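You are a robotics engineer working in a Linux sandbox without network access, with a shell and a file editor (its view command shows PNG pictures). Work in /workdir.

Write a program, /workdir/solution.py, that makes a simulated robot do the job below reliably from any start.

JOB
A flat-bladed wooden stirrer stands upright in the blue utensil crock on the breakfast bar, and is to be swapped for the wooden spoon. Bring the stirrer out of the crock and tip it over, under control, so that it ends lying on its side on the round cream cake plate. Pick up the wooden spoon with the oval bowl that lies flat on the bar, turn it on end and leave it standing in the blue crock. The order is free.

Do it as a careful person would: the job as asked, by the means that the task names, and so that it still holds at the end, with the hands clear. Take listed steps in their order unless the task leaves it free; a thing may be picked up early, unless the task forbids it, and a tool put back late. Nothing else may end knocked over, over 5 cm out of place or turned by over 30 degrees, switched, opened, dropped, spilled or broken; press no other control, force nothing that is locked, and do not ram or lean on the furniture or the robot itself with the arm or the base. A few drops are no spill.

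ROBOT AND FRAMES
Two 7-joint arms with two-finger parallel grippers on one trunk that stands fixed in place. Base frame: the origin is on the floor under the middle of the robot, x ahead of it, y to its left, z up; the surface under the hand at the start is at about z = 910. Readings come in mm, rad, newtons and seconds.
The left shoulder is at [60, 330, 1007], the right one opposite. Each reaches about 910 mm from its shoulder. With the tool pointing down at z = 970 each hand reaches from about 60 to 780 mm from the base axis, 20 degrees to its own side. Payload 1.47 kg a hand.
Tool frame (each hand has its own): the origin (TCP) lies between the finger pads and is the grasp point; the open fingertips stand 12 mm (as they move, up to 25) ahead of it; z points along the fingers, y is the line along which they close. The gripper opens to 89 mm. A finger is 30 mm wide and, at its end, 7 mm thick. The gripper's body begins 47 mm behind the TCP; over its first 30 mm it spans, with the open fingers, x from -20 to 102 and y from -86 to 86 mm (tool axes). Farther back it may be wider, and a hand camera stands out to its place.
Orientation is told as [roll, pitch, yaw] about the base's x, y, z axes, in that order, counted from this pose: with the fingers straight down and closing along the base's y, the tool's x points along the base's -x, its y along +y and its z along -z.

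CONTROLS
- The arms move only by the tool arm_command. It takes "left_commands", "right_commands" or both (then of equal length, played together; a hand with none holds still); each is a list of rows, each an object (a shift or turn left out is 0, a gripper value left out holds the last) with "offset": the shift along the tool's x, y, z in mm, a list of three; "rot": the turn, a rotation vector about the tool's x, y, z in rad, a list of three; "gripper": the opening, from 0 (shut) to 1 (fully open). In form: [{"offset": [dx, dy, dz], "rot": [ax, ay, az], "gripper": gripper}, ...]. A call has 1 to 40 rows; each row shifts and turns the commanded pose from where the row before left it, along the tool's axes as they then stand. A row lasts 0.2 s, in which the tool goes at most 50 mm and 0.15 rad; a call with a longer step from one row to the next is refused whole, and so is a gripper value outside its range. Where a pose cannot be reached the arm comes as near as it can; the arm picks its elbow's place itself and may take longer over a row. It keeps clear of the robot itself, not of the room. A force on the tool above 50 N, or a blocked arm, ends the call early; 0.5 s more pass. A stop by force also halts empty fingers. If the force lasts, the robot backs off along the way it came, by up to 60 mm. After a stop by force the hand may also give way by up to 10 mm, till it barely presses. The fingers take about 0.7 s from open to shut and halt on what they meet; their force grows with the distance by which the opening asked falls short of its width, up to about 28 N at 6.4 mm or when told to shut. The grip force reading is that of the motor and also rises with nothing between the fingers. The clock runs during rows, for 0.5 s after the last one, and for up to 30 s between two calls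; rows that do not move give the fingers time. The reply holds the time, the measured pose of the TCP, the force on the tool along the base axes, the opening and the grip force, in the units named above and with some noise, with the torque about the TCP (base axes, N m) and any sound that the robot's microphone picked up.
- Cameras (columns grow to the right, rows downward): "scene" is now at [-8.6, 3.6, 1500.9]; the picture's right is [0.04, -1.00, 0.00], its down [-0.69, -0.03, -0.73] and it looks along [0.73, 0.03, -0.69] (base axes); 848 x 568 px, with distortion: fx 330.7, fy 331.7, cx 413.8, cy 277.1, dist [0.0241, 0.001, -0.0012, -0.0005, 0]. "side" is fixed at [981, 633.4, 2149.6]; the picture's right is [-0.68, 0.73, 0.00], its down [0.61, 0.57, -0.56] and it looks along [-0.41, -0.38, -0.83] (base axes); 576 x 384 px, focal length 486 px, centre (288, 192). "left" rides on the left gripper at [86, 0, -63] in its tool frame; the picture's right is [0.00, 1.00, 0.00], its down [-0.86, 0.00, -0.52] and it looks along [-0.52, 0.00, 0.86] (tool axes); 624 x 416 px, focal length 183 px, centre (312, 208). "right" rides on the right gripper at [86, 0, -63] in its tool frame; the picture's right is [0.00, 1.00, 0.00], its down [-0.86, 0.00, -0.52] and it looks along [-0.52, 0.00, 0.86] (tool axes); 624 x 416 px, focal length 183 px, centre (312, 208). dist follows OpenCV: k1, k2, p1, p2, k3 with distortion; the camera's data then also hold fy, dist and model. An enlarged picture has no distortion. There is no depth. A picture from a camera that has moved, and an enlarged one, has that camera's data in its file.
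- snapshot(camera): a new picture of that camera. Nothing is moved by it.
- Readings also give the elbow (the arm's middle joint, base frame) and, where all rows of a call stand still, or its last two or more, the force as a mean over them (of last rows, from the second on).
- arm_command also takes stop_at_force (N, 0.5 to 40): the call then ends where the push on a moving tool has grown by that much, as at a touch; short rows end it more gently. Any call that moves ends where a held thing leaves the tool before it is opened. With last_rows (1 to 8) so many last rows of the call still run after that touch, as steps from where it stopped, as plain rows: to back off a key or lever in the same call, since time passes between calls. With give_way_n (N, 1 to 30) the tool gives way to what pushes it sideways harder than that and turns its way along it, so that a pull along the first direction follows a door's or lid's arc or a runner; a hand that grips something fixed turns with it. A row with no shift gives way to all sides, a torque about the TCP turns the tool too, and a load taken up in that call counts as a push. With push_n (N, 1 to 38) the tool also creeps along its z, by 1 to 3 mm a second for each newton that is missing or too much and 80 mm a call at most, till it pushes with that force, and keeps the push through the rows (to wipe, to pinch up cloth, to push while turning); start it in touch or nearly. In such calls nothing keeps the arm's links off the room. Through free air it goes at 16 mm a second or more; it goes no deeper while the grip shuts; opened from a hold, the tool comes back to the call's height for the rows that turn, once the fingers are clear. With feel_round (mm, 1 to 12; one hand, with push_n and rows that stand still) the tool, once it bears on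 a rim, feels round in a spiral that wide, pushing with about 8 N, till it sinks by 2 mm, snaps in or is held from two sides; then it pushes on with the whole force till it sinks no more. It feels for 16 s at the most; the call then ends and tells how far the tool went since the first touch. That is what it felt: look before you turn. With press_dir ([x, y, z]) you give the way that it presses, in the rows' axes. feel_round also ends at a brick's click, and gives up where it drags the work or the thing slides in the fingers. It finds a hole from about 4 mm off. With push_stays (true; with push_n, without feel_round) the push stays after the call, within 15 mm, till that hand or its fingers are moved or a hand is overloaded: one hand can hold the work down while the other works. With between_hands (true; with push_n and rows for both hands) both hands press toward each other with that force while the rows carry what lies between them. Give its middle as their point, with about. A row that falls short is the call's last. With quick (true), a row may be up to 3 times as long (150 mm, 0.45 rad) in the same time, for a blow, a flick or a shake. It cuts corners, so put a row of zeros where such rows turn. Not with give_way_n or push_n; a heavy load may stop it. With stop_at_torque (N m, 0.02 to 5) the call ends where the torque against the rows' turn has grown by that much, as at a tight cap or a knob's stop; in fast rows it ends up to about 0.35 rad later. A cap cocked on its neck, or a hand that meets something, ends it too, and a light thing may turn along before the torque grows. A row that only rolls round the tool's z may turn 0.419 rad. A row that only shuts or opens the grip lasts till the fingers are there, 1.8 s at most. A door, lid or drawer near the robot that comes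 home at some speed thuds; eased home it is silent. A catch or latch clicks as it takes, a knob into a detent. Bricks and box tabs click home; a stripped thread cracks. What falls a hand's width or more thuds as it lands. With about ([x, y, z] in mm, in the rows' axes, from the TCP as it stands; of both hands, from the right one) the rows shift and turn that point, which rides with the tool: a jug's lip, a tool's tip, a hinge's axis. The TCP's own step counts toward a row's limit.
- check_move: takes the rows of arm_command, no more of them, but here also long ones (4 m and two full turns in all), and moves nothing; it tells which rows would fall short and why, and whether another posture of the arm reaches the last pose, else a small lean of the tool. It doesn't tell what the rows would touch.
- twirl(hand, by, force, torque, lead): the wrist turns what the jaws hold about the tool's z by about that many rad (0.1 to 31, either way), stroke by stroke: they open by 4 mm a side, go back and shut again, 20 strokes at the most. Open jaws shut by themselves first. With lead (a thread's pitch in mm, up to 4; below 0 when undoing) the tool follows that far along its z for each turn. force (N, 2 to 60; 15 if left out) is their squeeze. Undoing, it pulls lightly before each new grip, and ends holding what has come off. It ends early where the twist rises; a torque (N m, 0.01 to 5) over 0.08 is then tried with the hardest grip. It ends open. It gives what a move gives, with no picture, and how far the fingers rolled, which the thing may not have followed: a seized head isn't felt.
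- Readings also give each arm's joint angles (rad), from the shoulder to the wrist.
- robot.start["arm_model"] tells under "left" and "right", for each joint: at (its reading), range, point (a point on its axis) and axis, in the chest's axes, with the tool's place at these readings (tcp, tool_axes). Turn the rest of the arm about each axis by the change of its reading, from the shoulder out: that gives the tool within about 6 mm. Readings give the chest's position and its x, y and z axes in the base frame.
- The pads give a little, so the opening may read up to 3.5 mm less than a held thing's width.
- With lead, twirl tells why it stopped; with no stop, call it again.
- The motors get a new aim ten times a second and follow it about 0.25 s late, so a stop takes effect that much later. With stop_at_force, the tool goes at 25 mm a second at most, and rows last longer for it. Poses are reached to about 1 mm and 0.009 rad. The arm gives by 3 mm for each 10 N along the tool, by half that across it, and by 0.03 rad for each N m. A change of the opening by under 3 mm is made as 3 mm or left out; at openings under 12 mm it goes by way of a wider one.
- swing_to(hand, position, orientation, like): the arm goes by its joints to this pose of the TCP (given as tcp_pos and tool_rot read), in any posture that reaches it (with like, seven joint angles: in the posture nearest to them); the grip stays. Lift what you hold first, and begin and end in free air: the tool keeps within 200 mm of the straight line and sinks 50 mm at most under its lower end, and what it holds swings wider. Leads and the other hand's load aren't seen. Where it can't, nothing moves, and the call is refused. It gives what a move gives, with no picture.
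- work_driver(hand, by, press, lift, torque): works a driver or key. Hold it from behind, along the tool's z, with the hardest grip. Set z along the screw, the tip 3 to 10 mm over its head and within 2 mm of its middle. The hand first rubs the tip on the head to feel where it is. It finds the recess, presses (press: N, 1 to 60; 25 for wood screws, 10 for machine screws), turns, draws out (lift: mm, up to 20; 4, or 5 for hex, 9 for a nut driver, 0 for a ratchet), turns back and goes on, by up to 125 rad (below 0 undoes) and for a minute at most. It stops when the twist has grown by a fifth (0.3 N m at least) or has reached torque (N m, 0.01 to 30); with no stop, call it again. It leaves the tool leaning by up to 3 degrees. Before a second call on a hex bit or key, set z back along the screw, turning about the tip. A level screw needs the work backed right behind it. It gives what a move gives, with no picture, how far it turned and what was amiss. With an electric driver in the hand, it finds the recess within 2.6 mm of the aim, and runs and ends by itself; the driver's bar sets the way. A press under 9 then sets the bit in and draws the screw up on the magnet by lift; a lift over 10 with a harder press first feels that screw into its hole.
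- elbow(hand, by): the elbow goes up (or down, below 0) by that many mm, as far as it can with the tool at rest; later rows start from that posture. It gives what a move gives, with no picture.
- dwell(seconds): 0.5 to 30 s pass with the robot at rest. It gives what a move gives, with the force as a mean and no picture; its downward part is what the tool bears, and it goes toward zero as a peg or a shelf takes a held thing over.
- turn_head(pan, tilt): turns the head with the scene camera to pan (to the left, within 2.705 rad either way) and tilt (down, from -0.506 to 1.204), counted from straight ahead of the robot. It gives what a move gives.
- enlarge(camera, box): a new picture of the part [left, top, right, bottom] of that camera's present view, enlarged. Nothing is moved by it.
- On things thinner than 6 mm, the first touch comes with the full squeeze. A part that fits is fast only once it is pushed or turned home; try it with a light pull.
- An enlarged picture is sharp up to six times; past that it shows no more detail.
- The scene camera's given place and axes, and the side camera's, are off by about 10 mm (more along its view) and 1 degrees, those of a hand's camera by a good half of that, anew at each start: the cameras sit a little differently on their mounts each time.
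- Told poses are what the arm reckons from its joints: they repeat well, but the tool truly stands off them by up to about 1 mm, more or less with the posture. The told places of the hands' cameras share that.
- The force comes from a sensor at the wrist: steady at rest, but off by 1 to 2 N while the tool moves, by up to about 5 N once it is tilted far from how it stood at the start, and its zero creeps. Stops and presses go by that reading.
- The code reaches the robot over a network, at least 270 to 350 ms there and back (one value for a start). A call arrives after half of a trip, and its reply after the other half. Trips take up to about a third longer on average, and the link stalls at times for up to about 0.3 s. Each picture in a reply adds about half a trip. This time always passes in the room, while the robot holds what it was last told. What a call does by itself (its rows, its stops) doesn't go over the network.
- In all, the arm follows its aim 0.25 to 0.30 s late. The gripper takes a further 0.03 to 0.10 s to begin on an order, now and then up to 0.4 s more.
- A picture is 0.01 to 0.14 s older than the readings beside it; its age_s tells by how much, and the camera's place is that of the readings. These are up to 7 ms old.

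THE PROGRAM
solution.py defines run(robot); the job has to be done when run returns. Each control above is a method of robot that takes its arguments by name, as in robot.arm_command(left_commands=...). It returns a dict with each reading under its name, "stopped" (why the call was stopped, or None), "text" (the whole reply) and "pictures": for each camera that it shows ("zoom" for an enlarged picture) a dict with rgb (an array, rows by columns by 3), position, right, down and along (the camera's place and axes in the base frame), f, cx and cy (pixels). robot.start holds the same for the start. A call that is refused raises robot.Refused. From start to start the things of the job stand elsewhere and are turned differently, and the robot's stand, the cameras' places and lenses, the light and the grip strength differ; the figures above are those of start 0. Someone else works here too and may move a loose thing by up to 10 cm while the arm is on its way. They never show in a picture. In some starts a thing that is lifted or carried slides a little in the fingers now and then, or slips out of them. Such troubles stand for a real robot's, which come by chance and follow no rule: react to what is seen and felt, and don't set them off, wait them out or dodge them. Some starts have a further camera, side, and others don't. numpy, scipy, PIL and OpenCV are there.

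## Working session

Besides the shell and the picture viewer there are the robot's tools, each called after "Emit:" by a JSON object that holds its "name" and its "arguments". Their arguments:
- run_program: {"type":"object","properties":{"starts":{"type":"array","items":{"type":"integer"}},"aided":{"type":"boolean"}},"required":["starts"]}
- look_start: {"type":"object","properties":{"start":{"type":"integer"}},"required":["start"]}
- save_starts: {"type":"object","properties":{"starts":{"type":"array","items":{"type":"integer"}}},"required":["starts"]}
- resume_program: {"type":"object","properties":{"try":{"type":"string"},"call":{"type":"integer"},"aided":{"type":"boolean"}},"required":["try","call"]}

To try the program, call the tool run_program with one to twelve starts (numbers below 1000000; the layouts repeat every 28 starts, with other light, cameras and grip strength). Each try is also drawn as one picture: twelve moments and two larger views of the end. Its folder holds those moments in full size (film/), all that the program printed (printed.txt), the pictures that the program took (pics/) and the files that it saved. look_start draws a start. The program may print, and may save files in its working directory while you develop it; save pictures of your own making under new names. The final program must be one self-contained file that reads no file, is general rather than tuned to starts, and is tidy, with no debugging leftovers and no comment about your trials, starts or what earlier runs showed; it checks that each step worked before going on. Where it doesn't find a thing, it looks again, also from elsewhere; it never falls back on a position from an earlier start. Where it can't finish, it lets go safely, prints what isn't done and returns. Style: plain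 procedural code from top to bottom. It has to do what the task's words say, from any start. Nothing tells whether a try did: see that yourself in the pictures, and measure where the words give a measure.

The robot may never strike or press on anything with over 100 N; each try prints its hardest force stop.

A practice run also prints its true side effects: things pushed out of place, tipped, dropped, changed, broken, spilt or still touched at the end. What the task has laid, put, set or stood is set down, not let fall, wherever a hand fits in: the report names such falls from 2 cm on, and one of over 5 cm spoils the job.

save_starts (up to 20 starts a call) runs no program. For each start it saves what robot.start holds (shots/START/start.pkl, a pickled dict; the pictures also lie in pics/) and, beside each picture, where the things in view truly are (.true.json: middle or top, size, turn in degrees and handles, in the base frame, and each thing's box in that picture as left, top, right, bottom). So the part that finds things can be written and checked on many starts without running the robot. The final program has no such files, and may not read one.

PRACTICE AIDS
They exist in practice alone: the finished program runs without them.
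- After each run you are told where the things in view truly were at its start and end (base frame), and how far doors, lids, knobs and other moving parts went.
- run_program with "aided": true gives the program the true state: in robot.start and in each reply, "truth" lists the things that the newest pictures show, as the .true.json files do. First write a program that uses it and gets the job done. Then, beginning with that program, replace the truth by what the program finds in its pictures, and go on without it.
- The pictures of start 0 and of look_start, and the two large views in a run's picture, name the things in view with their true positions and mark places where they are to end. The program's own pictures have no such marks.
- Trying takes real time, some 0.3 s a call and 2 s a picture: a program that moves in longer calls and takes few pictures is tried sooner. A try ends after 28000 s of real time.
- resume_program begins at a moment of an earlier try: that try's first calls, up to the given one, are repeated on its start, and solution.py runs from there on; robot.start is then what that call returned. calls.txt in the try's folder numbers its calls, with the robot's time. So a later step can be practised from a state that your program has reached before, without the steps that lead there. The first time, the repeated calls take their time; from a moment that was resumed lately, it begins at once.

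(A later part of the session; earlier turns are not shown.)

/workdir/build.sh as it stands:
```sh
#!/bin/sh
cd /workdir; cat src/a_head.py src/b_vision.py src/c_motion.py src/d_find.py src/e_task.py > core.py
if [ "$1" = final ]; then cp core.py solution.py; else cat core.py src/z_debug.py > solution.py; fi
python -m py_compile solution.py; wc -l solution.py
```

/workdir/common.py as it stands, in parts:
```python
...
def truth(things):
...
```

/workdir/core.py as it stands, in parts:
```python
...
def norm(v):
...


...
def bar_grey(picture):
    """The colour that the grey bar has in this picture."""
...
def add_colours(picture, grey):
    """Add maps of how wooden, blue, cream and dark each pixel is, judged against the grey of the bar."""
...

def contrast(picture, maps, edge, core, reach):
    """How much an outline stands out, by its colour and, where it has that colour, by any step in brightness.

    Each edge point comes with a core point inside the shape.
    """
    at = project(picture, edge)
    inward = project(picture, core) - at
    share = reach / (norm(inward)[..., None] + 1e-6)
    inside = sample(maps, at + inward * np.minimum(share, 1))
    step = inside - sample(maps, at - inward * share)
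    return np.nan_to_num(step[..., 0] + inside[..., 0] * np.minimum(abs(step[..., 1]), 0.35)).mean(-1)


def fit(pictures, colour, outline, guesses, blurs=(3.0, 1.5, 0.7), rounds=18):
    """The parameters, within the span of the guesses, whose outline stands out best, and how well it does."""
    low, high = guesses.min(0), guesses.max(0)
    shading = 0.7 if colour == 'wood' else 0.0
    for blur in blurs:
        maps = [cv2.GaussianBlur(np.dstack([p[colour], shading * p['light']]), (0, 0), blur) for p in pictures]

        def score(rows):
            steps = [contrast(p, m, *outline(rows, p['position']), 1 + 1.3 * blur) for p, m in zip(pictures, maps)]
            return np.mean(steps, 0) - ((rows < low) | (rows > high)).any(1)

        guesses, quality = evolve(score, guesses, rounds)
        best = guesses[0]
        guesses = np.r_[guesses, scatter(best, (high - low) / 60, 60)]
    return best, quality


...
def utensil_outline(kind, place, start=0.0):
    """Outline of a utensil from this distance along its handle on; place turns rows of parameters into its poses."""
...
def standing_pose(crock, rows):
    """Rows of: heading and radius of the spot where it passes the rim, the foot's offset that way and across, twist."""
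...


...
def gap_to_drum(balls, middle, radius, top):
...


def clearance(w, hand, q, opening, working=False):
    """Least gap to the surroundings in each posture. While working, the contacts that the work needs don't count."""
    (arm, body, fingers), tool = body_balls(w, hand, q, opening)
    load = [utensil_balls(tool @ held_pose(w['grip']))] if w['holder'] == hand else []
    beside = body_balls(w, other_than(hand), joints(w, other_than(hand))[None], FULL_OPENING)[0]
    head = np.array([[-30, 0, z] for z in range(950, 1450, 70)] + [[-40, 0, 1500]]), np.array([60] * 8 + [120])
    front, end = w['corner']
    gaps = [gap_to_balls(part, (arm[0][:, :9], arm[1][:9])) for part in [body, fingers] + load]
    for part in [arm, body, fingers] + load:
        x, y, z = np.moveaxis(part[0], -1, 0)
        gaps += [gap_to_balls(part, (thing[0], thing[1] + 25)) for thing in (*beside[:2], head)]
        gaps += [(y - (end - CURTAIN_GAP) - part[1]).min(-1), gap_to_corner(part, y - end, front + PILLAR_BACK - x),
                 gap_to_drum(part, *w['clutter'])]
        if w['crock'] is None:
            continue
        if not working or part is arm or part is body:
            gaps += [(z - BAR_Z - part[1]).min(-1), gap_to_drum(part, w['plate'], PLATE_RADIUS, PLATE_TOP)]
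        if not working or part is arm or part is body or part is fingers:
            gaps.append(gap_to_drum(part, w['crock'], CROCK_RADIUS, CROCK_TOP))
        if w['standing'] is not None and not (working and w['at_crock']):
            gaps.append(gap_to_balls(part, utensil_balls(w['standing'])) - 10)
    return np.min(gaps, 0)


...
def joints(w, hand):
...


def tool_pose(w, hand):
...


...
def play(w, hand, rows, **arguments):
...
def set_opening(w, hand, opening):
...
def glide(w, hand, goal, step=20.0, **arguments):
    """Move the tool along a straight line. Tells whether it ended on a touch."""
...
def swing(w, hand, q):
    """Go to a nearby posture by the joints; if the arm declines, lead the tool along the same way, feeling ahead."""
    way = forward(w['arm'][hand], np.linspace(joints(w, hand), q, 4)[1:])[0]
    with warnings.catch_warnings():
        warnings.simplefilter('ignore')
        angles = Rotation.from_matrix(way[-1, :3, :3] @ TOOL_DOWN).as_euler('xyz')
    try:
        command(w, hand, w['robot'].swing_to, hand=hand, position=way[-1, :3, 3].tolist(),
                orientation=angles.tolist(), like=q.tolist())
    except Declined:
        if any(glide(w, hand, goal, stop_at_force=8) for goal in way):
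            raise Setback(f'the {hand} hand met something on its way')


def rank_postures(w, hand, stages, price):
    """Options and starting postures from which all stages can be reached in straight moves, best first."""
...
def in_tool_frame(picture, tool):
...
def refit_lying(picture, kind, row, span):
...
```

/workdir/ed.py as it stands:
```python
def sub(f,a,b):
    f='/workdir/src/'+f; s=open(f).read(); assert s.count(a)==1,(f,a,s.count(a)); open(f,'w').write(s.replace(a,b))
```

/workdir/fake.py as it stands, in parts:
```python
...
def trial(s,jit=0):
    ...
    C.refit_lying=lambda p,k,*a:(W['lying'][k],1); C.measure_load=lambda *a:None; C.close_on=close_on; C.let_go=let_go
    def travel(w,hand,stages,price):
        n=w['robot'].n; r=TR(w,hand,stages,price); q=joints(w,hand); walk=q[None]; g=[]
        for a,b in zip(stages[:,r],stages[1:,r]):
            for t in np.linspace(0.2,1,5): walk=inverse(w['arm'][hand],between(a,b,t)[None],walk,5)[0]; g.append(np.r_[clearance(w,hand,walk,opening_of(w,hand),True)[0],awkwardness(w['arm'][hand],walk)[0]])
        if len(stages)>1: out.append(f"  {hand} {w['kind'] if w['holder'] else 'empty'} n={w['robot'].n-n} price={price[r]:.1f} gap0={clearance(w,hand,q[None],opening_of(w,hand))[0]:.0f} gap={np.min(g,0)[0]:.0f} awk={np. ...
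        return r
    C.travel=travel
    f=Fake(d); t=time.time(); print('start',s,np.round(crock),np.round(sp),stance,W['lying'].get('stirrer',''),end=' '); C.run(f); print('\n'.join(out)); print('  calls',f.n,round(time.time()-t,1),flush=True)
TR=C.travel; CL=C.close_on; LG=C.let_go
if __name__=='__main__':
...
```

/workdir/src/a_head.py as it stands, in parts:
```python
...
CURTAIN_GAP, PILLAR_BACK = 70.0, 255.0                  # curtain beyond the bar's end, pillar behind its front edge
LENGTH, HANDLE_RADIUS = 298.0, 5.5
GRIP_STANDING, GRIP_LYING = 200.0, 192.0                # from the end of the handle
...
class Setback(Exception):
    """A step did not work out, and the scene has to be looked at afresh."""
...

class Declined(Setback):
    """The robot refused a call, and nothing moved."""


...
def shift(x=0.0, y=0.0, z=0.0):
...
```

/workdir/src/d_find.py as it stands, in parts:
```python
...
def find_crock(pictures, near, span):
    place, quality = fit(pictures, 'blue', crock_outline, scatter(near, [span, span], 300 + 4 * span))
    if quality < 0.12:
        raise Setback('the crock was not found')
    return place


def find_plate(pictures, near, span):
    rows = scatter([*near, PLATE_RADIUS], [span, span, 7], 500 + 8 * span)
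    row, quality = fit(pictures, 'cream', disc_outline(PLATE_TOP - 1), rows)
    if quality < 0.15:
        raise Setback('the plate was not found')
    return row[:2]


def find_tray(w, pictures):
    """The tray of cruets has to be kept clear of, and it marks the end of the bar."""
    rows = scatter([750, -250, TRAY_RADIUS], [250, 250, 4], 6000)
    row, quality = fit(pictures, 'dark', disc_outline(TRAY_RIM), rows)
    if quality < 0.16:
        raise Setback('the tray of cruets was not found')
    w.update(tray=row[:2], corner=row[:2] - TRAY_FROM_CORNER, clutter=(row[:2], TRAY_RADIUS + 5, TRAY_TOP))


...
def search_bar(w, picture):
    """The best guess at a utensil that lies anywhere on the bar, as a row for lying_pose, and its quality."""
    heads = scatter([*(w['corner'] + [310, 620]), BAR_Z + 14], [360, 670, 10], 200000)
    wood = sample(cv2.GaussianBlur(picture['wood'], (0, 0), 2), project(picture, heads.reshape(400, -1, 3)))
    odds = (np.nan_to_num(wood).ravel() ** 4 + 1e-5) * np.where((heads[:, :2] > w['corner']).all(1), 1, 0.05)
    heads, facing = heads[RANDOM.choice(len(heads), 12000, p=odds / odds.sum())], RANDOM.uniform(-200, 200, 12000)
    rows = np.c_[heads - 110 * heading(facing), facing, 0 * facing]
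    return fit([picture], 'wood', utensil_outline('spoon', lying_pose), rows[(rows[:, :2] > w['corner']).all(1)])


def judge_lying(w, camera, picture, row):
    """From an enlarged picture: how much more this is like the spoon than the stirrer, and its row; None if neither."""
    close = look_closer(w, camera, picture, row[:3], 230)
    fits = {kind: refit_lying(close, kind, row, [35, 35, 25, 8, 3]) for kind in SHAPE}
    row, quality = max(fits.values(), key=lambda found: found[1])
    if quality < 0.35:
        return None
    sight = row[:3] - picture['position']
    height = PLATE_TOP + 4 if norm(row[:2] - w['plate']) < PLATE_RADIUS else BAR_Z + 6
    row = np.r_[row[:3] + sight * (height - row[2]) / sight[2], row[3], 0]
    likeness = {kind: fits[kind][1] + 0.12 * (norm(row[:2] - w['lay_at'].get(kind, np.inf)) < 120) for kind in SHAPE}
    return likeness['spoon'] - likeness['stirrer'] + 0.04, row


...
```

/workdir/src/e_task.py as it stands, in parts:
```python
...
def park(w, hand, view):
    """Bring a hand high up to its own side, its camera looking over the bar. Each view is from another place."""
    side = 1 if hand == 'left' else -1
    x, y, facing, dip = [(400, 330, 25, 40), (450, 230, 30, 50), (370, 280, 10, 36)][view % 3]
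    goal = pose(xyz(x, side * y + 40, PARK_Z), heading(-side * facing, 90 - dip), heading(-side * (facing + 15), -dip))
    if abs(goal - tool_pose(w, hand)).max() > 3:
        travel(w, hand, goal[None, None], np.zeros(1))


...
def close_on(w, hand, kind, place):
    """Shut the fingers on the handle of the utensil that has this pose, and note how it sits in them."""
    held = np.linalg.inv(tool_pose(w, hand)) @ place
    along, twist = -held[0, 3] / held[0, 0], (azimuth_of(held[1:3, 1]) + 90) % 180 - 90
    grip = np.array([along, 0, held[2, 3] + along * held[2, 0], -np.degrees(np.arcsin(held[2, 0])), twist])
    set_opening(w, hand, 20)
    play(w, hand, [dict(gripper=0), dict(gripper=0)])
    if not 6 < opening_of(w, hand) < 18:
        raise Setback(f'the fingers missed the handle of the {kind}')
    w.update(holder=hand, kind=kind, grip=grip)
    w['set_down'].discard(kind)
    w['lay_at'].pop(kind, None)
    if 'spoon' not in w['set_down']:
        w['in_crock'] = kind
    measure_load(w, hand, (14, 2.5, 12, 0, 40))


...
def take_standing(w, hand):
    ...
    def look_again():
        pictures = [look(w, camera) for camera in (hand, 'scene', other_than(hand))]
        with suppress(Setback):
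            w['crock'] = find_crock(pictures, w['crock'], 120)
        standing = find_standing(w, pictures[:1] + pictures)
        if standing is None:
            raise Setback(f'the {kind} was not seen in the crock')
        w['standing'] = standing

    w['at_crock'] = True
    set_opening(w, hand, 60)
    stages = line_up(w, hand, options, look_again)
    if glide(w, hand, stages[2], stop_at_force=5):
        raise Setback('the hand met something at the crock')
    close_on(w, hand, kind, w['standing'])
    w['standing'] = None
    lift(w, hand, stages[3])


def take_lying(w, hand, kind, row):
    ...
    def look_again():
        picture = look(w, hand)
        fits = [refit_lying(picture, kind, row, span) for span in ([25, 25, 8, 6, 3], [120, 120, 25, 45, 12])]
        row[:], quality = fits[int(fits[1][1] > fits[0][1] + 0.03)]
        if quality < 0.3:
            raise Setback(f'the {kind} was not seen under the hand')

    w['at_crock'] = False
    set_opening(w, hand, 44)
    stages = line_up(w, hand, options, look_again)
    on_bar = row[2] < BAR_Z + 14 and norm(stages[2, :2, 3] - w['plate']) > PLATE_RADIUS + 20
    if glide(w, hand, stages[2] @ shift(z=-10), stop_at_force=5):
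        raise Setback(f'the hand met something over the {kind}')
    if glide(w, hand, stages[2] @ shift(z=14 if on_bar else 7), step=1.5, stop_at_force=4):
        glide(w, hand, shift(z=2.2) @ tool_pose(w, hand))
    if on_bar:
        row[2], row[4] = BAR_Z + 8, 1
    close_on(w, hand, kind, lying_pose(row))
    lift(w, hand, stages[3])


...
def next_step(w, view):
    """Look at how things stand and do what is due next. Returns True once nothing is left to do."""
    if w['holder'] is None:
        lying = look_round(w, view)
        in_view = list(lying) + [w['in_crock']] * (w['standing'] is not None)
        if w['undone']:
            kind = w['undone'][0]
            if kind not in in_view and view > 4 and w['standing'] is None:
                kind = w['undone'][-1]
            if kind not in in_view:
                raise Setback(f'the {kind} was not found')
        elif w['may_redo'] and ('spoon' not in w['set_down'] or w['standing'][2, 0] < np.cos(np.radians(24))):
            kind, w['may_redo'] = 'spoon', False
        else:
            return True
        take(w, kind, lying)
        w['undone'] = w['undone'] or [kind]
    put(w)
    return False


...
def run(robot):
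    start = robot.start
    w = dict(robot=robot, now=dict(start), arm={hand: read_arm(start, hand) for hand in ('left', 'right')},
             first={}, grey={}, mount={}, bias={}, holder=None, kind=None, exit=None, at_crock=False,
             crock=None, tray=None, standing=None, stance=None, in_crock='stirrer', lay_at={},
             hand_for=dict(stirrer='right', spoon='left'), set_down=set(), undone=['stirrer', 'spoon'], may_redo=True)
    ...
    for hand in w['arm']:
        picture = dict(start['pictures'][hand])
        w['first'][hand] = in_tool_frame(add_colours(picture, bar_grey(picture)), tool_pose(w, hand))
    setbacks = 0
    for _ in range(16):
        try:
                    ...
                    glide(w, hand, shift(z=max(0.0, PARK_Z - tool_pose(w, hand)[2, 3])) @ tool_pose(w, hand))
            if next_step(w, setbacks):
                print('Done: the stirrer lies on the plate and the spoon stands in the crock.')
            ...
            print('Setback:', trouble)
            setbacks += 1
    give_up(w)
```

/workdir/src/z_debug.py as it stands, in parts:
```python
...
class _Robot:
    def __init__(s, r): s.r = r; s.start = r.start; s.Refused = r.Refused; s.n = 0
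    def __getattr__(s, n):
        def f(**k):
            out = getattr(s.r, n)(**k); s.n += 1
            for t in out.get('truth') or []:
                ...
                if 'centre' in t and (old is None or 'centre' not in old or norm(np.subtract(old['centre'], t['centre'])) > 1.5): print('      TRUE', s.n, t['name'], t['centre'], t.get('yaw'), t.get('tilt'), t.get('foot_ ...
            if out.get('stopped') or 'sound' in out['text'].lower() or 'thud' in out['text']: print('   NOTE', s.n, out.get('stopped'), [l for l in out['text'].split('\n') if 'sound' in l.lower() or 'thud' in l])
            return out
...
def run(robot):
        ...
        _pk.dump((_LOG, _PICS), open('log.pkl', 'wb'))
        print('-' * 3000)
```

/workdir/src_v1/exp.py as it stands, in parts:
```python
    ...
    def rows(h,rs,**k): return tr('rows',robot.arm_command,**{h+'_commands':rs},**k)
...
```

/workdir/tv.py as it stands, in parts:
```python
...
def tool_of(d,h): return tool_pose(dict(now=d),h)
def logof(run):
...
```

View /workdir/v/a.png

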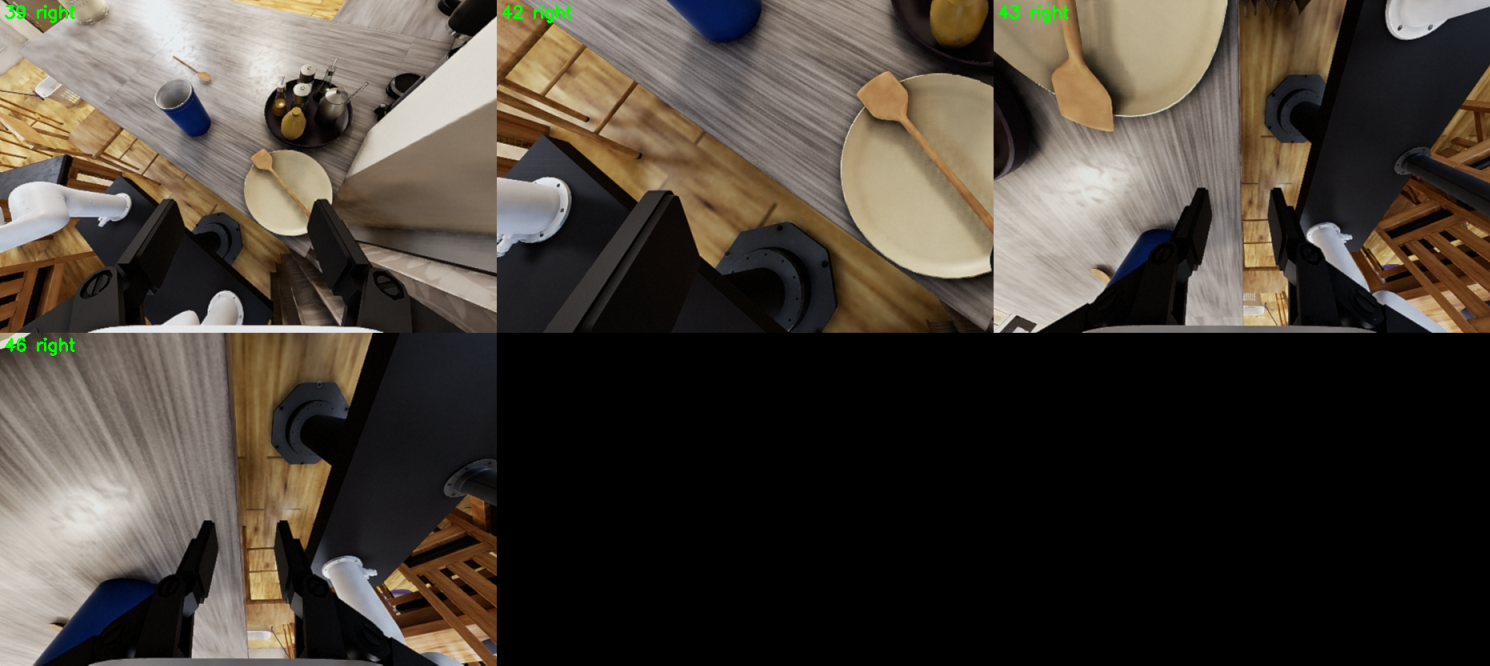

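```bash
cd /workdir && cp core.py core_v2.py && cat t7.py | head -40 && cat > p1.py <<'EOF'
from ed import sub
sub('a_head.py', '''class Declined(Setback):''', '''class NotSeen(Setback):
    """A thing was not found, so the next look is taken from elsewhere."""


class Declined(Setback):''')
sub('a_head.py', '''LENGTH, HANDLE_RADIUS''', '''REAR_LIMIT = -230.0                                     # the arms keep out of the unseen room behind the robot
LENGTH, HANDLE_RADIUS''')
sub('b_vision.py', '''def contrast(picture, maps, edge, core, reach):
    """How much an outline stands out, by its colour and, where it has that colour, by any step in brightness.
''', '''def contrast(picture, maps, edge, core, reach):
    """How much each edge point stands out, by its colour and, where it has that colour, by any step in brightness.
''')
sub('b_vision.py', '''np.minimum(abs(step[..., 1]), 0.35)).mean(-1)''', '''np.minimum(abs(step[..., 1]), 0.35))''')
sub('b_vision.py', '''    """The parameters, within the span of the guesses, whose outline stands out best, and how well it does."""
    low, high = guesses.min(0), guesses.max(0)
    shading = 0.7 if colour == 'wood' else 0.0
''', '''    """The parameters, within the span of the guesses, whose outline stands out best, and how well it does.

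    A wooden thing has to stand out on both flanks, or the bar's edge against the wooden floor would pass for one.
    """
    low, high = guesses.min(0), guesses.max(0)
    shading, evenness = (0.7, 0.3) if colour == 'wood' else (0.0, 0.0)
''')
sub('b_vision.py', '''            return np.mean(steps, 0) - ((rows < low) | (rows > high)).any(1)
''', '''            one, other = np.mean(steps, 0).reshape(len(rows), 2, -1).mean(-1).T
            return (one + other) / 2 - evenness * abs(one - other) - ((rows < low) | (rows > high)).any(1)
''')
sub('c_motion.py', '''                 gap_to_drum(part, *w['clutter'])]''', '''                 gap_to_drum(part, *w['clutter']), (x - REAR_LIMIT - part[1]).min(-1)]''')
sub('c_motion.py', '''            raise Setback(f'the {hand} hand met something on its way')
''', '''            raise Setback(f'the {hand} hand met something on its way')
    if abs(joints(w, hand) - q).max() > 1.2:
        raise Setback(f'the {hand} arm took another posture than the one that was meant')
''')
for what in ("'the crock was not found'", "'the plate was not found'", "'the tray of cruets was not found'"):
    sub('d_find.py', 'raise Setback(%s)' % what, 'raise NotSeen(%s)' % what)
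sub('e_task.py', "raise Setback(f'the {kind} was not found')", "raise NotSeen(f'the {kind} was not found')")
sub('e_task.py', "raise Setback(f'the {kind} was not seen in the crock')", "raise NotSeen(f'the {kind} was not seen in the crock')")
sub('e_task.py', "raise Setback(f'the {kind} was not seen under the hand')", "raise NotSeen(f'the {kind} was not seen under the hand')")
sub('e_task.py', "with suppress(Setback):", "with suppress(NotSeen):")
sub('e_task.py', "(370, 280, 10, 36)]", "(440, 300, 10, 42)]")
sub('e_task.py', '''    set_opening(w, hand, 20)
    play(w, hand, [dict(gripper=0), dict(gripper=0)])''', '''    play(w, hand, [dict(gripper=0), dict(gripper=0)])''')
sub('e_task.py', '''    close_on(w, hand, kind, w['standing'])''', '''    set_opening(w, hand, 20)
    close_on(w, hand, kind, w['standing'])''')
sub('e_task.py', '''    if glide(w, hand, stages[2] @ shift(z=14 if on_bar else 7), step=1.5, stop_at_force=4):
        glide(w, hand, shift(z=2.2) @ tool_pose(w, hand))
''', '''    # The fingers of a leaning hand get further down once they are nearly shut.
    for opening in (28, 16):
        set_opening(w, hand, opening)
        glide(w, hand, stages[2] @ shift(z=14 if on_bar else 7), step=1.2, stop_at_force=3.5)
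''')
sub('e_task.py', '''    setbacks = 0
    for _ in range(16):''', '''    doubt = 0
    for _ in range(20):''')
sub('e_task.py', "next_step(w, setbacks)", "next_step(w, doubt // 3)")
sub('e_task.py', "            setbacks += 1", "            doubt += 3 if isinstance(trouble, NotSeen) else 1")
EOF
python p1.py && ./build.sh
```

```text
exec(open('tv.py').read())
def true_pose(T,k):
    return T[k]['c']-T[k]['a']*149, T[k]['a']
def true_grip(p):
    k=p['state']['kind']; T=truth(p['truth']); 
    if k not in T: return None
    m=np.linalg.inv(tool_of(p['now'],p['camera'])); e,a=true_pose(T,k); e=apply(m,e[None])[0]; a=m[:3,:3]@a
    s=-e[0]/a[0]; g=e+s*a
    return np.array([s,g[1],g[2],-np.degrees(np.arcsin(a[2])),np.degrees(np.arcsin(a[1]))])
if __name__=='__main__':
  ims=[]
  for run in sorted(glob.glob('runs/009*')+glob.glob('runs/010*')):
    L,P=logof(run[5:]); n=0
    for i,p in enumerate(P):
        if p['state']['holder']==p['camera'] and not (run.endswith('3') and i>12):
            f=[l for l in L if l[1]==[i] and l[2]=='wood']
            if not f: continue
            print(run[5:],i,p['state']['kind'],'prior',p['state']['grip'],'true',true_grip(p),'fit',f[0][4][0],round(f[0][4][1],2))
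            if p['state']['kind']=='spoon' and run[-1] in '1258' and run[7]=='0':
                q=in_tool_frame(p,tool_of(p['now'],p['camera'])); ims.append(label(draw(q,[(utensil_outline('spoon',held_pose),f[0][4][0])]),run[5:]))
  cv2.imwrite('v/a.png',mont(ims,3))
1068 solution.py
```

```bash
cd /workdir && cat > t22.py <<'EOF'
exec(open('t7.py').read().split("if __name__")[0])
import core as C
res={'stand':[], 'held':[], 'lying':[], 'zoom':[], 'search':[]}
for run in sorted(glob.glob('runs/015*')+glob.glob('runs/014*'))[int(sys.argv[1])::2]:
    L,P=logof(run[5:]); G={}
    for p in P:
        g=C.bar_grey(p); u=G.setdefault(p['camera'],g); C.add_colours(p,u*np.clip(g.mean()/u.mean(),0.6,1.2))
    for l in L:
        if l[2]=='blue' and len(l[1])>1: cr=l[4][0]
        if l[2]!='wood': continue
        ps=[P[i] for i in l[1]]; st=ps[0]['state']; row=l[4][0]
        if len(ps)>1: t='stand'; outs=[C.utensil_outline(st['in_crock'] or 'stirrer',lambda s:C.standing_pose(np.array(cr),s),155)]; blur=1.0
        elif abs(row[2])<100: t='held'; k=st['kind']; ps=[C.in_tool_frame(ps[0],tool_of(ps[0]['now'],ps[0]['camera']))]; outs=[C.utensil_outline(k,C.held_pose,215) for k in C.SHAPE]; blur=1.2
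        else:
            t='zoom' if ps[0]['zoom'] else 'search' if row[4]==0 else 'lying'; outs=[C.utensil_outline(k,C.lying_pose) for k in C.SHAPE]; blur=0.7 if t=='search' else 1.0
        maps=[cv2.GaussianBlur(np.dstack([p['wood'],0.7*p['light']]),(0,0),blur) for p in ps]
        best=max((np.mean([C.contrast(p,m,*o(row[None],p['position']),1+1.3*blur) for p,m in zip(ps,maps)],0).reshape(2,-1).mean(-1) for o in outs),key=lambda x:x.sum())
        res[t].append((run[5:],l[1][0],round(float(l[4][1]),2),round(float(best.mean()),2),round(float(best.mean()-0.3*abs(best[0]-best[1])),2)))
for t,r in res.items():
    a=np.array([x[2:] for x in r]); print(t,len(r),'drop pct',np.percentile(a[:,1]-a[:,2],[50,90,99]).round(2))
    for x in r:
        if x[2]>0.2 and x[4]<0.37: print('   ',x)
EOF
(OMP_NUM_THREADS=1 python t22.py 0 > o1.txt 2>&1 &  OMP_NUM_THREADS=1 python t22.py 1 > o2.txt 2>&1; wait); cat o1.txt o2.txt | cut -c1-100 | head -150
```

```text
stand 57 drop pct [0.  0.  0.1]
    ('014_start10', 35, 0.47, 0.35, 0.33)
    ('014_start13', 2, 0.41, 0.26, 0.24)
    ('014_start13', 37, 0.58, 0.36, 0.31)
    ('014_start17', 2, 0.56, 0.21, 0.19)
    ('014_start21', 2, 0.41, 0.25, 0.25)
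    ('014_start21', 38, 0.66, 0.27, 0.23)
    ('014_start21', 58, 0.3, 0.21, 0.21)
    ('015_start5', 5, 0.42, 0.39, 0.36)
    ('015_start5', 10, 0.37, 0.37, 0.35)
held 106 drop pct [0.  0.1 0.1]
    ('014_start15', 12, 0.39, 0.39, 0.36)
lying 86 drop pct [0.  0.  0.1]
    ('014_start13', 24, 0.23, 0.25, 0.21)
    ('014_start13', 24, 0.41, 0.41, 0.34)
zoom 122 drop pct [0.  0.1 0.1]
    ('015_start0', 43, 0.38, 0.42, 0.34)
    ('015_start0', 51, 0.24, 0.24, 0.17)
    ('015_start16', 24, 0.33, 0.34, 0.33)
    ('015_start16', 41, 0.34, 0.34, 0.33)
    ('015_start5', 24, 0.37, 0.37, 0.35)
    ('015_start5', 41, 0.38, 0.38, 0.36)
search 61 drop pct [0.1 0.1 0.1]
    ('014_start10', 18, 0.46, 0.31, 0.25)
    ('014_start10', 35, 0.46, 0.28, 0.23)
    ('014_start13', 2, 0.65, 0.32, 0.26)
    ('014_start13', 18, 0.66, 0.36, 0.31)
    ('014_start13', 18, 0.4, 0.35, 0.34)
    ('014_start13', 37, 0.4, 0.35, 0.33)
    ('014_start15', 2, 0.56, -0.0, -0.06)
    ('014_start15', 18, 0.55, 0.01, -0.05)
    ('014_start15', 18, 0.43, 0.36, 0.32)
    ('014_start15', 35, 0.43, 0.34, 0.3)
    ('014_start17', 2, 0.68, 0.12, 0.06)
    ('014_start17', 18, 0.68, 0.13, 0.07)
    ('014_start17', 18, 0.46, 0.0, -0.08)
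    ('014_start17', 35, 0.47, -0.0, -0.08)
    ('014_start19', 18, 0.47, 0.32, 0.26)
    ('014_start19', 35, 0.47, 0.38, 0.32)
    ('014_start21', 2, 0.7, -0.04, -0.13)
    ('014_start21', 18, 0.69, -0.05, -0.13)
    ('014_start21', 18, 0.45, 0.04, -0.06)
    ('014_start21', 38, 0.45, 0.02, -0.07)
    ('014_start21', 58, 0.45, 0.07, -0.02)
    ('015_start0', 29, 0.5, 0.42, 0.33)
    ('015_start0', 38, 0.74, 0.3, 0.29)
    ('015_start0', 38, 0.49, 0.4, 0.33)
    ('015_start0', 48, 0.39, 0.37, 0.36)
    ('015_start0', 91, 0.46, 0.43, 0.36)
    ('015_start16', 2, 0.73, 0.14, 0.13)
    ('015_start16', 19, 0.75, 0.18, 0.17)
    ('015_start16', 19, 0.36, -0.04, -0.09)
    ('015_start16', 37, 0.36, -0.04, -0.09)
    ('015_start21', 2, 0.71, -0.04, -0.13)
    ('015_start21', 19, 0.7, -0.04, -0.13)
    ('015_start21', 19, 0.44, 0.01, -0.09)
    ('015_start21', 37, 0.45, 0.04, -0.06)
    ('015_start24', 2, 0.72, -0.03, -0.1)
    ('015_start24', 19, 0.71, -0.03, -0.11)
    ('015_start24', 19, 0.43, 0.05, 0.03)
    ('015_start24', 37, 0.43, 0.05, 0.03)
    ('015_start26', 2, 0.68, -0.01, -0.02)
    ('015_start26', 19, 0.68, -0.01, -0.01)
    ('015_start26', 19, 0.54, -0.01, -0.03)
    ('015_start26', 39, 0.54, -0.01, -0.03)
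    ('015_start5', 2, 0.71, -0.08, -0.15)
    ('015_start5', 19, 0.72, -0.07, -0.16)
    ('015_start5', 19, 0.44, 0.07, 0.0)
    ('015_start5', 37, 0.44, 0.09, 0.01)
stand 55 drop pct [0.  0.1 0.1]
    ('014_start12', 2, 0.54, 0.35, 0.3)
    ('014_start14', 2, 0.25, 0.07, 0.06)
    ('014_start14', 7, 0.43, 0.22, 0.22)
    ('014_start14', 17, 0.33, 0.15, 0.14)
    ('014_start14', 54, 0.62, 0.28, 0.23)
    ('014_start16', 2, 0.22, 0.2, 0.2)
    ('014_start16', 8, 0.36, 0.26, 0.22)
    ('014_start20', 2, 0.41, 0.27, 0.25)
    ('014_start20', 6, 0.38, 0.38, 0.35)
    ('014_start20', 35, 0.55, 0.34, 0.3)
    ('014_start22', 2, 0.51, 0.31, 0.28)
    ('015_start14', 10, 0.56, 0.34, 0.3)
    ('015_start9', 5, 0.47, 0.31, 0.3)
    ('015_start9', 7, 0.33, 0.33, 0.25)
    ('015_start9', 10, 0.34, 0.34, 0.28)
held 98 drop pct [0.  0.1 0.1]
    ('014_start14', 27, 0.28, 0.28, 0.27)
    ('014_start14', 28, 0.24, 0.24, 0.23)
    ('014_start14', 29, 0.24, 0.24, 0.22)
    ('014_start14', 31, 0.26, 0.26, 0.25)
    ('014_start14', 33, 0.32, 0.32, 0.29)
    ('014_start20', 13, 0.36, 0.36, 0.3)
lying 146 drop pct [0.  0.1 0.1]
    ('015_start25', 26, 0.38, 0.4, 0.33)
    ('015_start25', 43, 0.34, 0.34, 0.27)
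    ('015_start25', 43, 0.36, 0.36, 0.29)
    ('015_start25', 44, 0.39, 0.39, 0.31)
    ('015_start25', 44, 0.39, 0.39, 0.3)
    ('015_start25', 45, 0.38, 0.38, 0.3)
    ('015_start25', 45, 0.4, 0.4, 0.31)
    ('015_start25', 46, 0.37, 0.37, 0.33)
    ('015_start25', 47, 0.38, 0.38, 0.26)
    ('015_start25', 47, 0.41, 0.41, 0.32)
    ('015_start25', 48, 0.41, 0.41, 0.32)
    ('015_start25', 48, 0.41, 0.41, 0.32)
    ('015_start25', 49, 0.35, 0.35, 0.24)
    ('015_start25', 49, 0.43, 0.43, 0.36)
zoom 170 drop pct [0.  0.1 0.1]
    ('014_start14', 6, 0.39, 0.4, 0.27)
    ('014_start14', 6, 0.38, 0.39, 0.28)
    ('014_start16', 6, 0.3, 0.31, 0.2)
    ('014_start16', 6, 0.31, 0.32, 0.22)
    ('014_start20', 22, 0.4, 0.45, 0.36)
    ('014_start20', 38, 0.4, 0.36, 0.32)
    ('014_start22', 21, 0.37, 0.37, 0.36)
    ('014_start22', 22, 0.35, 0.38, 0.35)
    ('014_start22', 30, 0.4, 0.38, 0.35)
    ('014_start22', 38, 0.36, 0.37, 0.33)
    ('014_start22', 48, 0.25, 0.27, 0.27)
    ('014_start22', 49, 0.34, 0.38, 0.34)
    ('015_start23', 52, 0.39, 0.39, 0.35)
    ('015_start25', 42, 0.36, 0.36, 0.28)
    ('015_start25', 42, 0.33, 0.33, 0.28)
    ('015_start25', 79, 0.29, 0.29, 0.21)
    ('015_start25', 79, 0.23, 0.23, 0.16)
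    ('015_start25', 80, 0.29, 0.29, 0.23)
    ('015_start25', 80, 0.28, 0.28, 0.27)
    ('015_start27', 24, 0.35, 0.35, 0.33)
    ('015_start27', 44, 0.35, 0.35, 0.34)
search 85 drop pct [0.  0.1 0.1]
    ('014_start12', 2, 0.74, 0.2, 0.13)
    ('014_start12', 18, 0.74, 0.19, 0.12)
    ('014_start12', 18, 0.49, 0.08, 0.04)
    ('014_start12', 35, 0.48, 0.08, 0.04)
    ('014_start14', 2, 0.66, -0.03, -0.07)
    ('014_start14', 2, 0.6, -0.03, -0.04)
    ('014_start14', 17, 0.67, -0.06, -0.13)
    ('014_start14', 37, 0.66, -0.05, -0.12)
    ('014_start14', 37, 0.51, -0.03, -0.11)
    ('014_start14', 54, 0.51, -0.03, -0.11)
    ('014_start16', 2, 0.73, 0.2, 0.18)
    ('014_start16', 2, 0.22, 0.14, 0.1)
    ('014_start18', 18, 0.42, 0.39, 0.34)
    ('014_start18', 35, 0.43, 0.39, 0.34)
    ('014_start20', 2, 0.68, 0.35, 0.32)
    ('014_start20', 18, 0.68, 0.35, 0.32)
    ('014_start20', 18, 0.39, 0.27, 0.19)
    ('014_start20', 35, 0.38, 0.28, 0.2)
    ('014_start22', 2, 0.5, 0.03, -0.01)
    ('014_start22', 18, 0.5, 0.02, -0.02)
```

```bash
cd /workdir && cat > t23.py <<'EOF'
exec(open('t7.py').read().split("if __name__")[0])
import core as C
for run in sorted(glob.glob('runs/015*')+glob.glob('runs/014*'))[int(sys.argv[1])::2]:
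    L,P=logof(run[5:]); G={}; out=[]; seen=set()
    for p in P:
        g=C.bar_grey(p); u=G.setdefault(p['camera'],g); p['g']=u*np.clip(g.mean()/u.mean(),0.6,1.2)
    for a,b in zip(L,L[1:]):
        if a[2]=='wood' and b[2]=='wood' and len(b[1])==1 and P[b[1][0]]['zoom'] and a[1]!=b[1] and len(a[1])==1:
            p=P[b[1][0]]; row=a[4][0]; T=truth(p['truth'])
            name='-'
            for k in C.SHAPE:
                if k in T and norm(T[k]['c'][:2]-row[:2])<60: name=k[:2]
            if (name,p['camera']) in seen and name!='-': continue
            seen.add((name,p['camera']))
            C.add_colours(p,p['g'])
            q=[C.refit_lying(p,k,row,[35,35,25,8,3])[1] for k in C.SHAPE]
            out.append(f"{name}/{p['camera'][0]}{b[1][0]}: {a[4][1]:.2f} {q[0]:.2f} {q[1]:.2f}")
    print(run[5:],' | '.join(out),flush=True)
EOF
(OMP_NUM_THREADS=1 python t23.py 0 > o1.txt 2>&1 &  OMP_NUM_THREADS=1 python t23.py 1 > o2.txt 2>&1; wait); cat o1.txt o2.txt | sort -V
```

```text
014_start10 sp/s5: 0.65 0.54 0.69 | st/s22: 0.46 0.50 0.37
014_start12 sp/s5: 0.74 0.59 0.60 | st/s22: 0.49 0.52 0.41
014_start13 sp/s5: 0.65 0.60 0.63 | st/s22: 0.40 0.54 0.39
014_start14 sp/s5: 0.66 0.58 0.72 | -/s6: 0.60 0.28 0.27 | sp/l10: 0.60 0.51 0.64 | st/s41: 0.51 0.60 0.46
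014_start15 sp/s5: 0.56 0.54 0.58 | st/s22: 0.43 0.55 0.40
014_start16 sp/s5: 0.73 0.54 0.70 | -/s6: 0.50 0.20 0.22 | -/s7: 0.22 0.12 0.14 | sp/l11: 0.78 0.62 0.82 | st/l28: 0.42 0.51 0.38
014_start17 sp/s5: 0.68 0.48 0.62 | st/s22: 0.46 0.51 0.39
014_start18 sp/s5: 0.63 0.41 0.60 | st/s22: 0.42 0.55 0.40
014_start19 sp/s5: 0.63 0.49 0.66 | st/s22: 0.47 0.60 0.40
014_start20 sp/s5: 0.68 0.52 0.63 | st/s22: 0.39 0.45 0.34
014_start21 sp/s5: 0.70 0.51 0.65 | st/s22: 0.45 0.58 0.40
014_start22 sp/s5: 0.50 0.38 0.54 | st/s22: 0.34 0.45 0.30 | sp/l29: 0.58 0.46 0.62 | st/l30: 0.39 0.48 0.35 | sp/r47: 0.61 0.55 0.59 | -/r48: 0.36 0.21 0.27 | st/r49: 0.35 0.43 0.30
015_start0 sp/s6: 0.74 0.52 0.74 | st/s24: 0.46 0.59 0.40 | sp/l32: 0.80 0.64 0.89 | st/l33: 0.50 0.59 0.41 | st/r50: 0.43 0.55 0.42 | sp/r51: 0.39 0.21 0.40
015_start2 sp/s6: 0.67 0.49 0.75 | st/s24: 0.43 0.52 0.38
015_start5 sp/s6: 0.71 0.55 0.76 | st/s24: 0.44 0.57 0.36
015_start9 sp/s6: 0.59 0.42 0.61 | st/s24: 0.46 0.55 0.40 | sp/l31: 0.58 0.47 0.62 | st/l32: 0.41 0.48 0.35
015_start14 sp/s6: 0.65 0.57 0.72 | st/s24: 0.46 0.57 0.38
015_start16 sp/s6: 0.73 0.53 0.69 | st/s24: 0.36 0.43 0.33
015_start21 sp/s6: 0.71 0.51 0.65 | st/s24: 0.44 0.58 0.41
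015_start23 sp/s6: 0.70 0.59 0.66 | st/s24: 0.45 0.50 0.39 | sp/l34: 0.63 0.43 0.59 | st/l35: 0.41 0.38 0.36
015_start24 sp/s6: 0.72 0.51 0.70 | st/s24: 0.43 0.50 0.37
015_start25 sp/s6: 0.78 0.63 0.65 | st/s24: 0.47 0.46 0.39 | sp/l33: 0.62 0.45 0.51 | st/l34: 0.37 0.43 0.33 | sp/r41: 0.43 0.59 0.77 | -/r42: 0.34 0.28 0.27 | -/r79: 0.31 0.21 0.19 | -/r80: 0.25 0.16 0.24
015_start26 sp/s6: 0.68 0.54 0.71 | st/s24: 0.54 0.60 0.43
015_start27 sp/s6: 0.69 0.63 0.69 | st/s24: 0.39 0.49 0.34
```

```bash
cd /workdir && cat > p2.py <<'EOF'
from ed import sub
sub('d_find.py', "    if quality < 0.35:\n        return None\n    sight", "    if quality < 0.33:\n        return None\n    sight")
sub('d_find.py', "rows[(rows[:, :2] > w['corner']).all(1)])", "rows[(rows[:, :2] > w['corner'] + 20).all(1)])")
sub('z_debug.py', "    def __init__(s, r): s.r = r; s.start = r.start; s.Refused = r.Refused; s.n = 0",
"""    def __init__(s, r):
        s.r = r; s.start = r.start; s.Refused = r.Refused; s.n = 0
        if not all(h in r.start.get('pictures', {}) for h in ('left', 'right')):
            s.start = dict(r.start, **r.dwell(seconds=0.5)); s.start['pictures'] = {h: r.snapshot(camera=h)['pictures'][h] for h in ('left', 'right')}""")
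sub('z_debug.py', "            if out.get('stopped') or", """            if n == 'swing_to' and abs(np.subtract(out[k['hand'] + '_joint angles'], k['like'])).max() > 0.2: print('   POSTURE', s.n, np.array(k['like']), out[k['hand'] + '_joint angles'])
            if 'leant' in out['text']: print('   LEANT', s.n, [l for l in out['text'].split('\\n') if 'leant' in l])
            if out.get('stopped') or""")
sub('z_debug.py', "print('-' * 3000)", "print('\\n' * 3000)")
EOF
python p2.py && ./build.sh && sed -n '99,116p' runs/015_start0/calls.txt
```

```text
1073 solution.py
99 166.9 s arm_command
100 167.2 s snapshot
101 173.8 s swing_to
102 176.1 s swing_to
103 178.2 s swing_to
104 179.9 s arm_command
105 181.5 s swing_to
106 182.8 s swing_to
107 184.5 s turn_head
108 184.8 s snapshot
109 185.3 s snapshot
110 185.8 s snapshot
111 186.9 s enlarge
112 188.2 s enlarge
113 189.4 s enlarge
114 191.7 s arm_command
115 195.7 s swing_to
116 197.8 s swing_to
```

Emit:
{"name": "resume_program", "arguments": {"try": "runs/015_start0", "call": 107, "aided": true}}

```text
start 0: the program ran to its end; ended at 606 s after 249 calls; force stops 0; side effects: none; picture: runs/017_start0/film.png
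truly, at the start (base frame, mm): wooden spatula middle [513.0, 110.0, 1068.0], turned -132.0 degrees; cake plate middle [427.0, -283.0, 919.0], turned -3.0 degrees; wooden spoon middle [520.0, 379.0, 918.0], turned -162.0 degrees; utensil crock middle [548.0, 142.0, 990.0], turned 2.0 degrees; honey pot middle [647.0, -264.0, 975.0], turned 180.0 degrees; oil cruet middle [716.0, -178.0, 985.0], turned 180.0 degrees; pepper grinder middle [725.0, -241.0, 979.0], turned 180.0 degrees
truly, at the end (base frame, mm): wooden spatula middle [430.0, -281.0, 933.0], turned 50.0 degrees; cake plate middle [427.0, -283.0, 919.0], turned -2.0 degrees; wooden spoon middle [543.0, 188.0, 1065.0], turned 96.0 degrees; pot of utensils top [548.0, 142.0, 920.0], turned 2.0 degrees; utensil crock middle [548.0, 142.0, 990.0], turned 2.0 degrees; honey pot middle [647.0, -264.0, 975.0], turned 180.0 degrees; pepper grinder middle [725.0, -241.0, 979.0], turned 180.0 degrees; oil cruet middle [716.0, -178.0, 985.0], turned 180.0 degrees
```

```bash
cd /workdir && cut -c1-170 runs/017_start0/printed.txt | grep -v '^$' | grep -vE 'crock_outline|disc_outline|route|finger_outline' | grep -E '>>|Setback|gripped|TRUE.*wooden|True|POSTURE|LEANT|travel.*price [^0]|Done|left the' | head -120
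```

```text
      TRUE 1 wooden spatula [432.0, -277.0, 932.0] 49.0 170 [920.0, 944.0]
      TRUE 1 wooden spoon [533.0, 266.0, 915.0] -139.0 172 [903.0, 927.0]
>> look_round (0,) {} 189.0
>> take_lying ('right', 'stirrer', array([ 435.61, -291.91,  933.  ,   50.45,    0.  ])) {} 201.3
   gripped [192.97  -0.36  14.2   -0.04  -2.56]
      TRUE 33 wooden spatula [431.0, -278.0, 1008.0] 49.0 170 [995.0, 1020.0]
>> lay_down ('right',) {'on_plate': True} 237.1
      TRUE 35 wooden spatula [426.0, -284.0, 1056.0] 50.0 170 [1042.0, 1071.0]
      TRUE 38 wooden spatula [428.0, -282.0, 970.0] 50.0 170 [957.0, 983.0]
      TRUE 41 wooden spatula [429.0, -282.0, 947.0] 50.0 168 [932.0, 962.0]
      TRUE 42 wooden spatula [430.0, -281.0, 933.0] 50.0 169 [919.0, 947.0]
   glide right [ 458.7 -247.4  947.4] goal [ 458.2 -247.6  937.7] True [-0.5, -0.5, -0.2] 10.4 t 253.5
>> look_round (0,) {} 261.2
>> take_lying ('left', 'spoon', array([ 541.97,  271.47,  916.  , -139.94,    0.  ])) {} 267.3
   travel left 10 price 2.56 [ 0.21 -0.33 -0.16  2.2   0.17  1.08 -2.45] tcp [ 484.  273. 1050.] z [ 0.18 -0.21 -0.96] 1.8 t 281.6
   glide left [495.1 243.4 939.8] goal [498.4 239.7 921.4] True [-0.4, 0.3, 0.4] 27.9 t 293.1
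   glide left [494.1 243.  938.3] goal [498.4 239.7 921.4] True [-0.1, 0.6, -0.3] 16.0 t 295.8
   gripped [192.25   1.02  23.98   2.54 -21.75]
      TRUE 71 wooden spoon [537.0, 258.0, 915.0] -141.0 174 [904.0, 926.0]
   NOTE 71 stopped in row 6 (left hand): the held thing left the tool; the commanded pose is now the measured one []
Setback: the spoon slipped out of the left hand
>> look_round (0,) {} 303.0
>> take_lying ('left', 'spoon', array([ 546.33,  264.22,  916.  , -141.43,    0.  ])) {} 308.6
   travel left 61 price 5.11 [ 0.08  0.01 -0.07  1.81  0.11  1.24 -2.5 ] tcp [ 563.  302. 1054.] z [ 0.09 -0.11 -0.99] 1.7 t 322.4
   glide left [561.7 284.1 938.8] goal [565.3 282.2 915.8] True [-0.3, 0.9, 0.6] 27.6 t 333.4
   glide left [561.9 283.8 937.9] goal [565.3 282.2 915.8] True [-0.6, 0.9, 0.5] 15.6 t 336.3
   gripped [112.3    0.    21.     6.2   -8.03]
      TRUE 97 wooden spoon [538.0, 260.0, 915.0] -140.0 173 [903.0, 927.0]
   NOTE 97 stopped in row 5 (left hand): the held thing left the tool; the commanded pose is now the measured one []
Setback: the spoon slipped out of the left hand
>> look_round (0,) {} 343.4
>> take_lying ('left', 'spoon', array([ 547.53,  266.44,  916.  , -140.68,    0.  ])) {} 349.0
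   travel left 61 price 5.11 [ 0.07  0.01 -0.06  1.8   0.11  1.24 -2.48] tcp [ 564.  305. 1054.] z [ 0.09 -0.11 -0.99] 2.4 t 365.3
   glide left [563.7 287.  938.5] goal [566.5 284.8 916.6] True [-0.3, 0.5, 0.4] 28.3 t 376.5
   glide left [563.8 286.6 938. ] goal [566.5 284.8 916.6] True [0.1, 0.9, 0.5] 16.4 t 379.4
   gripped [111.65   0.    21.05   5.87  -7.8 ]
   NOTE 123 stopped in row 5 (left hand): the held thing left the tool; the commanded pose is now the measured one []
Setback: the spoon slipped out of the left hand
>> look_round (1,) {} 386.4
>> take_lying ('left', 'spoon', array([ 544.12,  259.59,  916.  , -139.61,    0.  ])) {} 394.5
   travel left 61 price 5.11 [ 0.08 -0.   -0.06  1.82  0.11  1.24 -2.44] tcp [ 560.  298. 1054.] z [ 0.09 -0.11 -0.99] 2.9 t 410.7
   glide left [562.5 284.8 938.7] goal [566.4 284.1 915.2] True [-0.3, 0.6, 0.7] 27.9 t 421.6
   glide left [562.7 284.9 938.2] goal [566.4 284.1 915.2] True [-0.4, 0.6, 0.8] 16.0 t 424.5
   gripped [112.85   0.    21.25   6.63  -7.88]
      TRUE 150 wooden spoon [541.0, 262.0, 915.0] -138.0 172 [903.0, 927.0]
   NOTE 150 stopped in row 5 (left hand): the held thing left the tool; the commanded pose is now the measured one []
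Setback: the spoon slipped out of the left hand
>> look_round (1,) {} 431.7
>> take_lying ('left', 'spoon', array([ 547.35,  261.45,  916.  , -138.29,    0.  ])) {} 437.4
   travel left 61 price 5.11 [ 0.09  0.   -0.08  1.82  0.11  1.23 -2.44] tcp [ 562.  301. 1054.] z [ 0.09 -0.1  -0.99] 1.9 t 451.6
   glide left [565.4 289.4 938.2] goal [568.3 287.8 919.7] True [-0.1, 0.6, 0.6] 27.6 t 462.9
   glide left [565.4 289.6 937.7] goal [568.3 287.8 919.7] True [-0.3, 0.7, 0.5] 15.6 t 465.8
   gripped [112.18   0.    20.72   4.02  -7.9 ]
      TRUE 176 wooden spoon [542.0, 262.0, 980.0] -138.0 173 [969.0, 990.0]
>> stand_in_crock ('left',) {} 470.2
Setback: no clear way was found for the left arm
>> lay_down ('left',) {'on_plate': False} 470.2
      TRUE 179 wooden spoon [493.0, 383.0, 1008.0] -133.0 169 [994.0, 1023.0]
      TRUE 180 wooden spoon [500.0, 414.0, 1028.0] -114.0 176 [1013.0, 1042.0]
      TRUE 181 wooden spoon [494.0, 449.0, 1034.0] -110.0 177 [1021.0, 1047.0]
   travel left 723 price 2.25 [-0.09 -0.17 -0.23  2.   -0.02  1.14 -2.23] tcp [ 502.  484. 1058.] z [ 0.16  0.03 -0.99] 4.2 t 485.6
      TRUE 183 wooden spoon [492.0, 449.0, 948.0] -110.0 177 [935.0, 962.0]
      TRUE 185 wooden spoon [494.0, 450.0, 926.0] -110.0 177 [914.0, 937.0]
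      TRUE 186 wooden spoon [493.0, 449.0, 916.0] -110.0 177 [906.0, 926.0]
   glide left [501.8 483.5 938.8] goal [501.9 484.  925.9] True [-0.2, 1.0, -0.2] 12.0 t 496.2
      TRUE 187 wooden spoon [494.0, 450.0, 915.0] -110.0 172 [903.0, 927.0]
>> look_round (1,) {} 504.0
>> take_lying ('right', 'spoon', array([ 498.32,  450.33,  916.  , -109.79,    0.  ])) {} 509.5
Setback: no clear way was found for the right arm
>> take_lying ('left', 'spoon', array([ 498.32,  450.33,  916.  , -109.79,    0.  ])) {} 524.5
   glide left [479.  408.7 935.4] goal [478.7 408.8 922.3] True [-0.2, 0.5, 0.8] 28.3 t 545.0
   glide left [479.  408.7 935.6] goal [478.7 408.8 922.3] True [-0.6, 0.5, 0.8] 16.4 t 547.8
   gripped [192.04  -1.25  20.43   2.09 -13.25]
      TRUE 217 wooden spoon [493.0, 449.0, 985.0] -110.0 172 [974.0, 997.0]
>> stand_in_crock ('left',) {} 552.3
      TRUE 219 wooden spoon [518.0, 371.0, 1046.0] -87.0 149 [961.0, 1131.0]
      TRUE 220 wooden spoon [554.0, 169.0, 1267.0] -137.0 108 [1123.0, 1411.0]
      TRUE 221 wooden spoon [552.0, 135.0, 1254.0] 97.0 87 [1105.0, 1404.0]
      TRUE 224 wooden spoon [553.0, 139.0, 1243.0] 101.0 85 [1093.0, 1392.0]
      TRUE 227 wooden spoon [543.0, 181.0, 1085.0] 98.0 78 [937.0, 1233.0]
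      TRUE 228 wooden spoon [544.0, 181.0, 1067.0] 98.0 78 [919.0, 1215.0]
   glide left [ 538.1  215.9 1110.3] goal [ 537.9  215.8 1083.7] True [-0.2, 0.0, 0.3] 10.4 t 579.2
      TRUE 230 wooden spoon [543.0, 188.0, 1065.0] 96.0 75 [919.0, 1212.0]
>> look_round (1,) {} 587.6
Done: the stirrer lies on the plate and the spoon stands in the crock.
```

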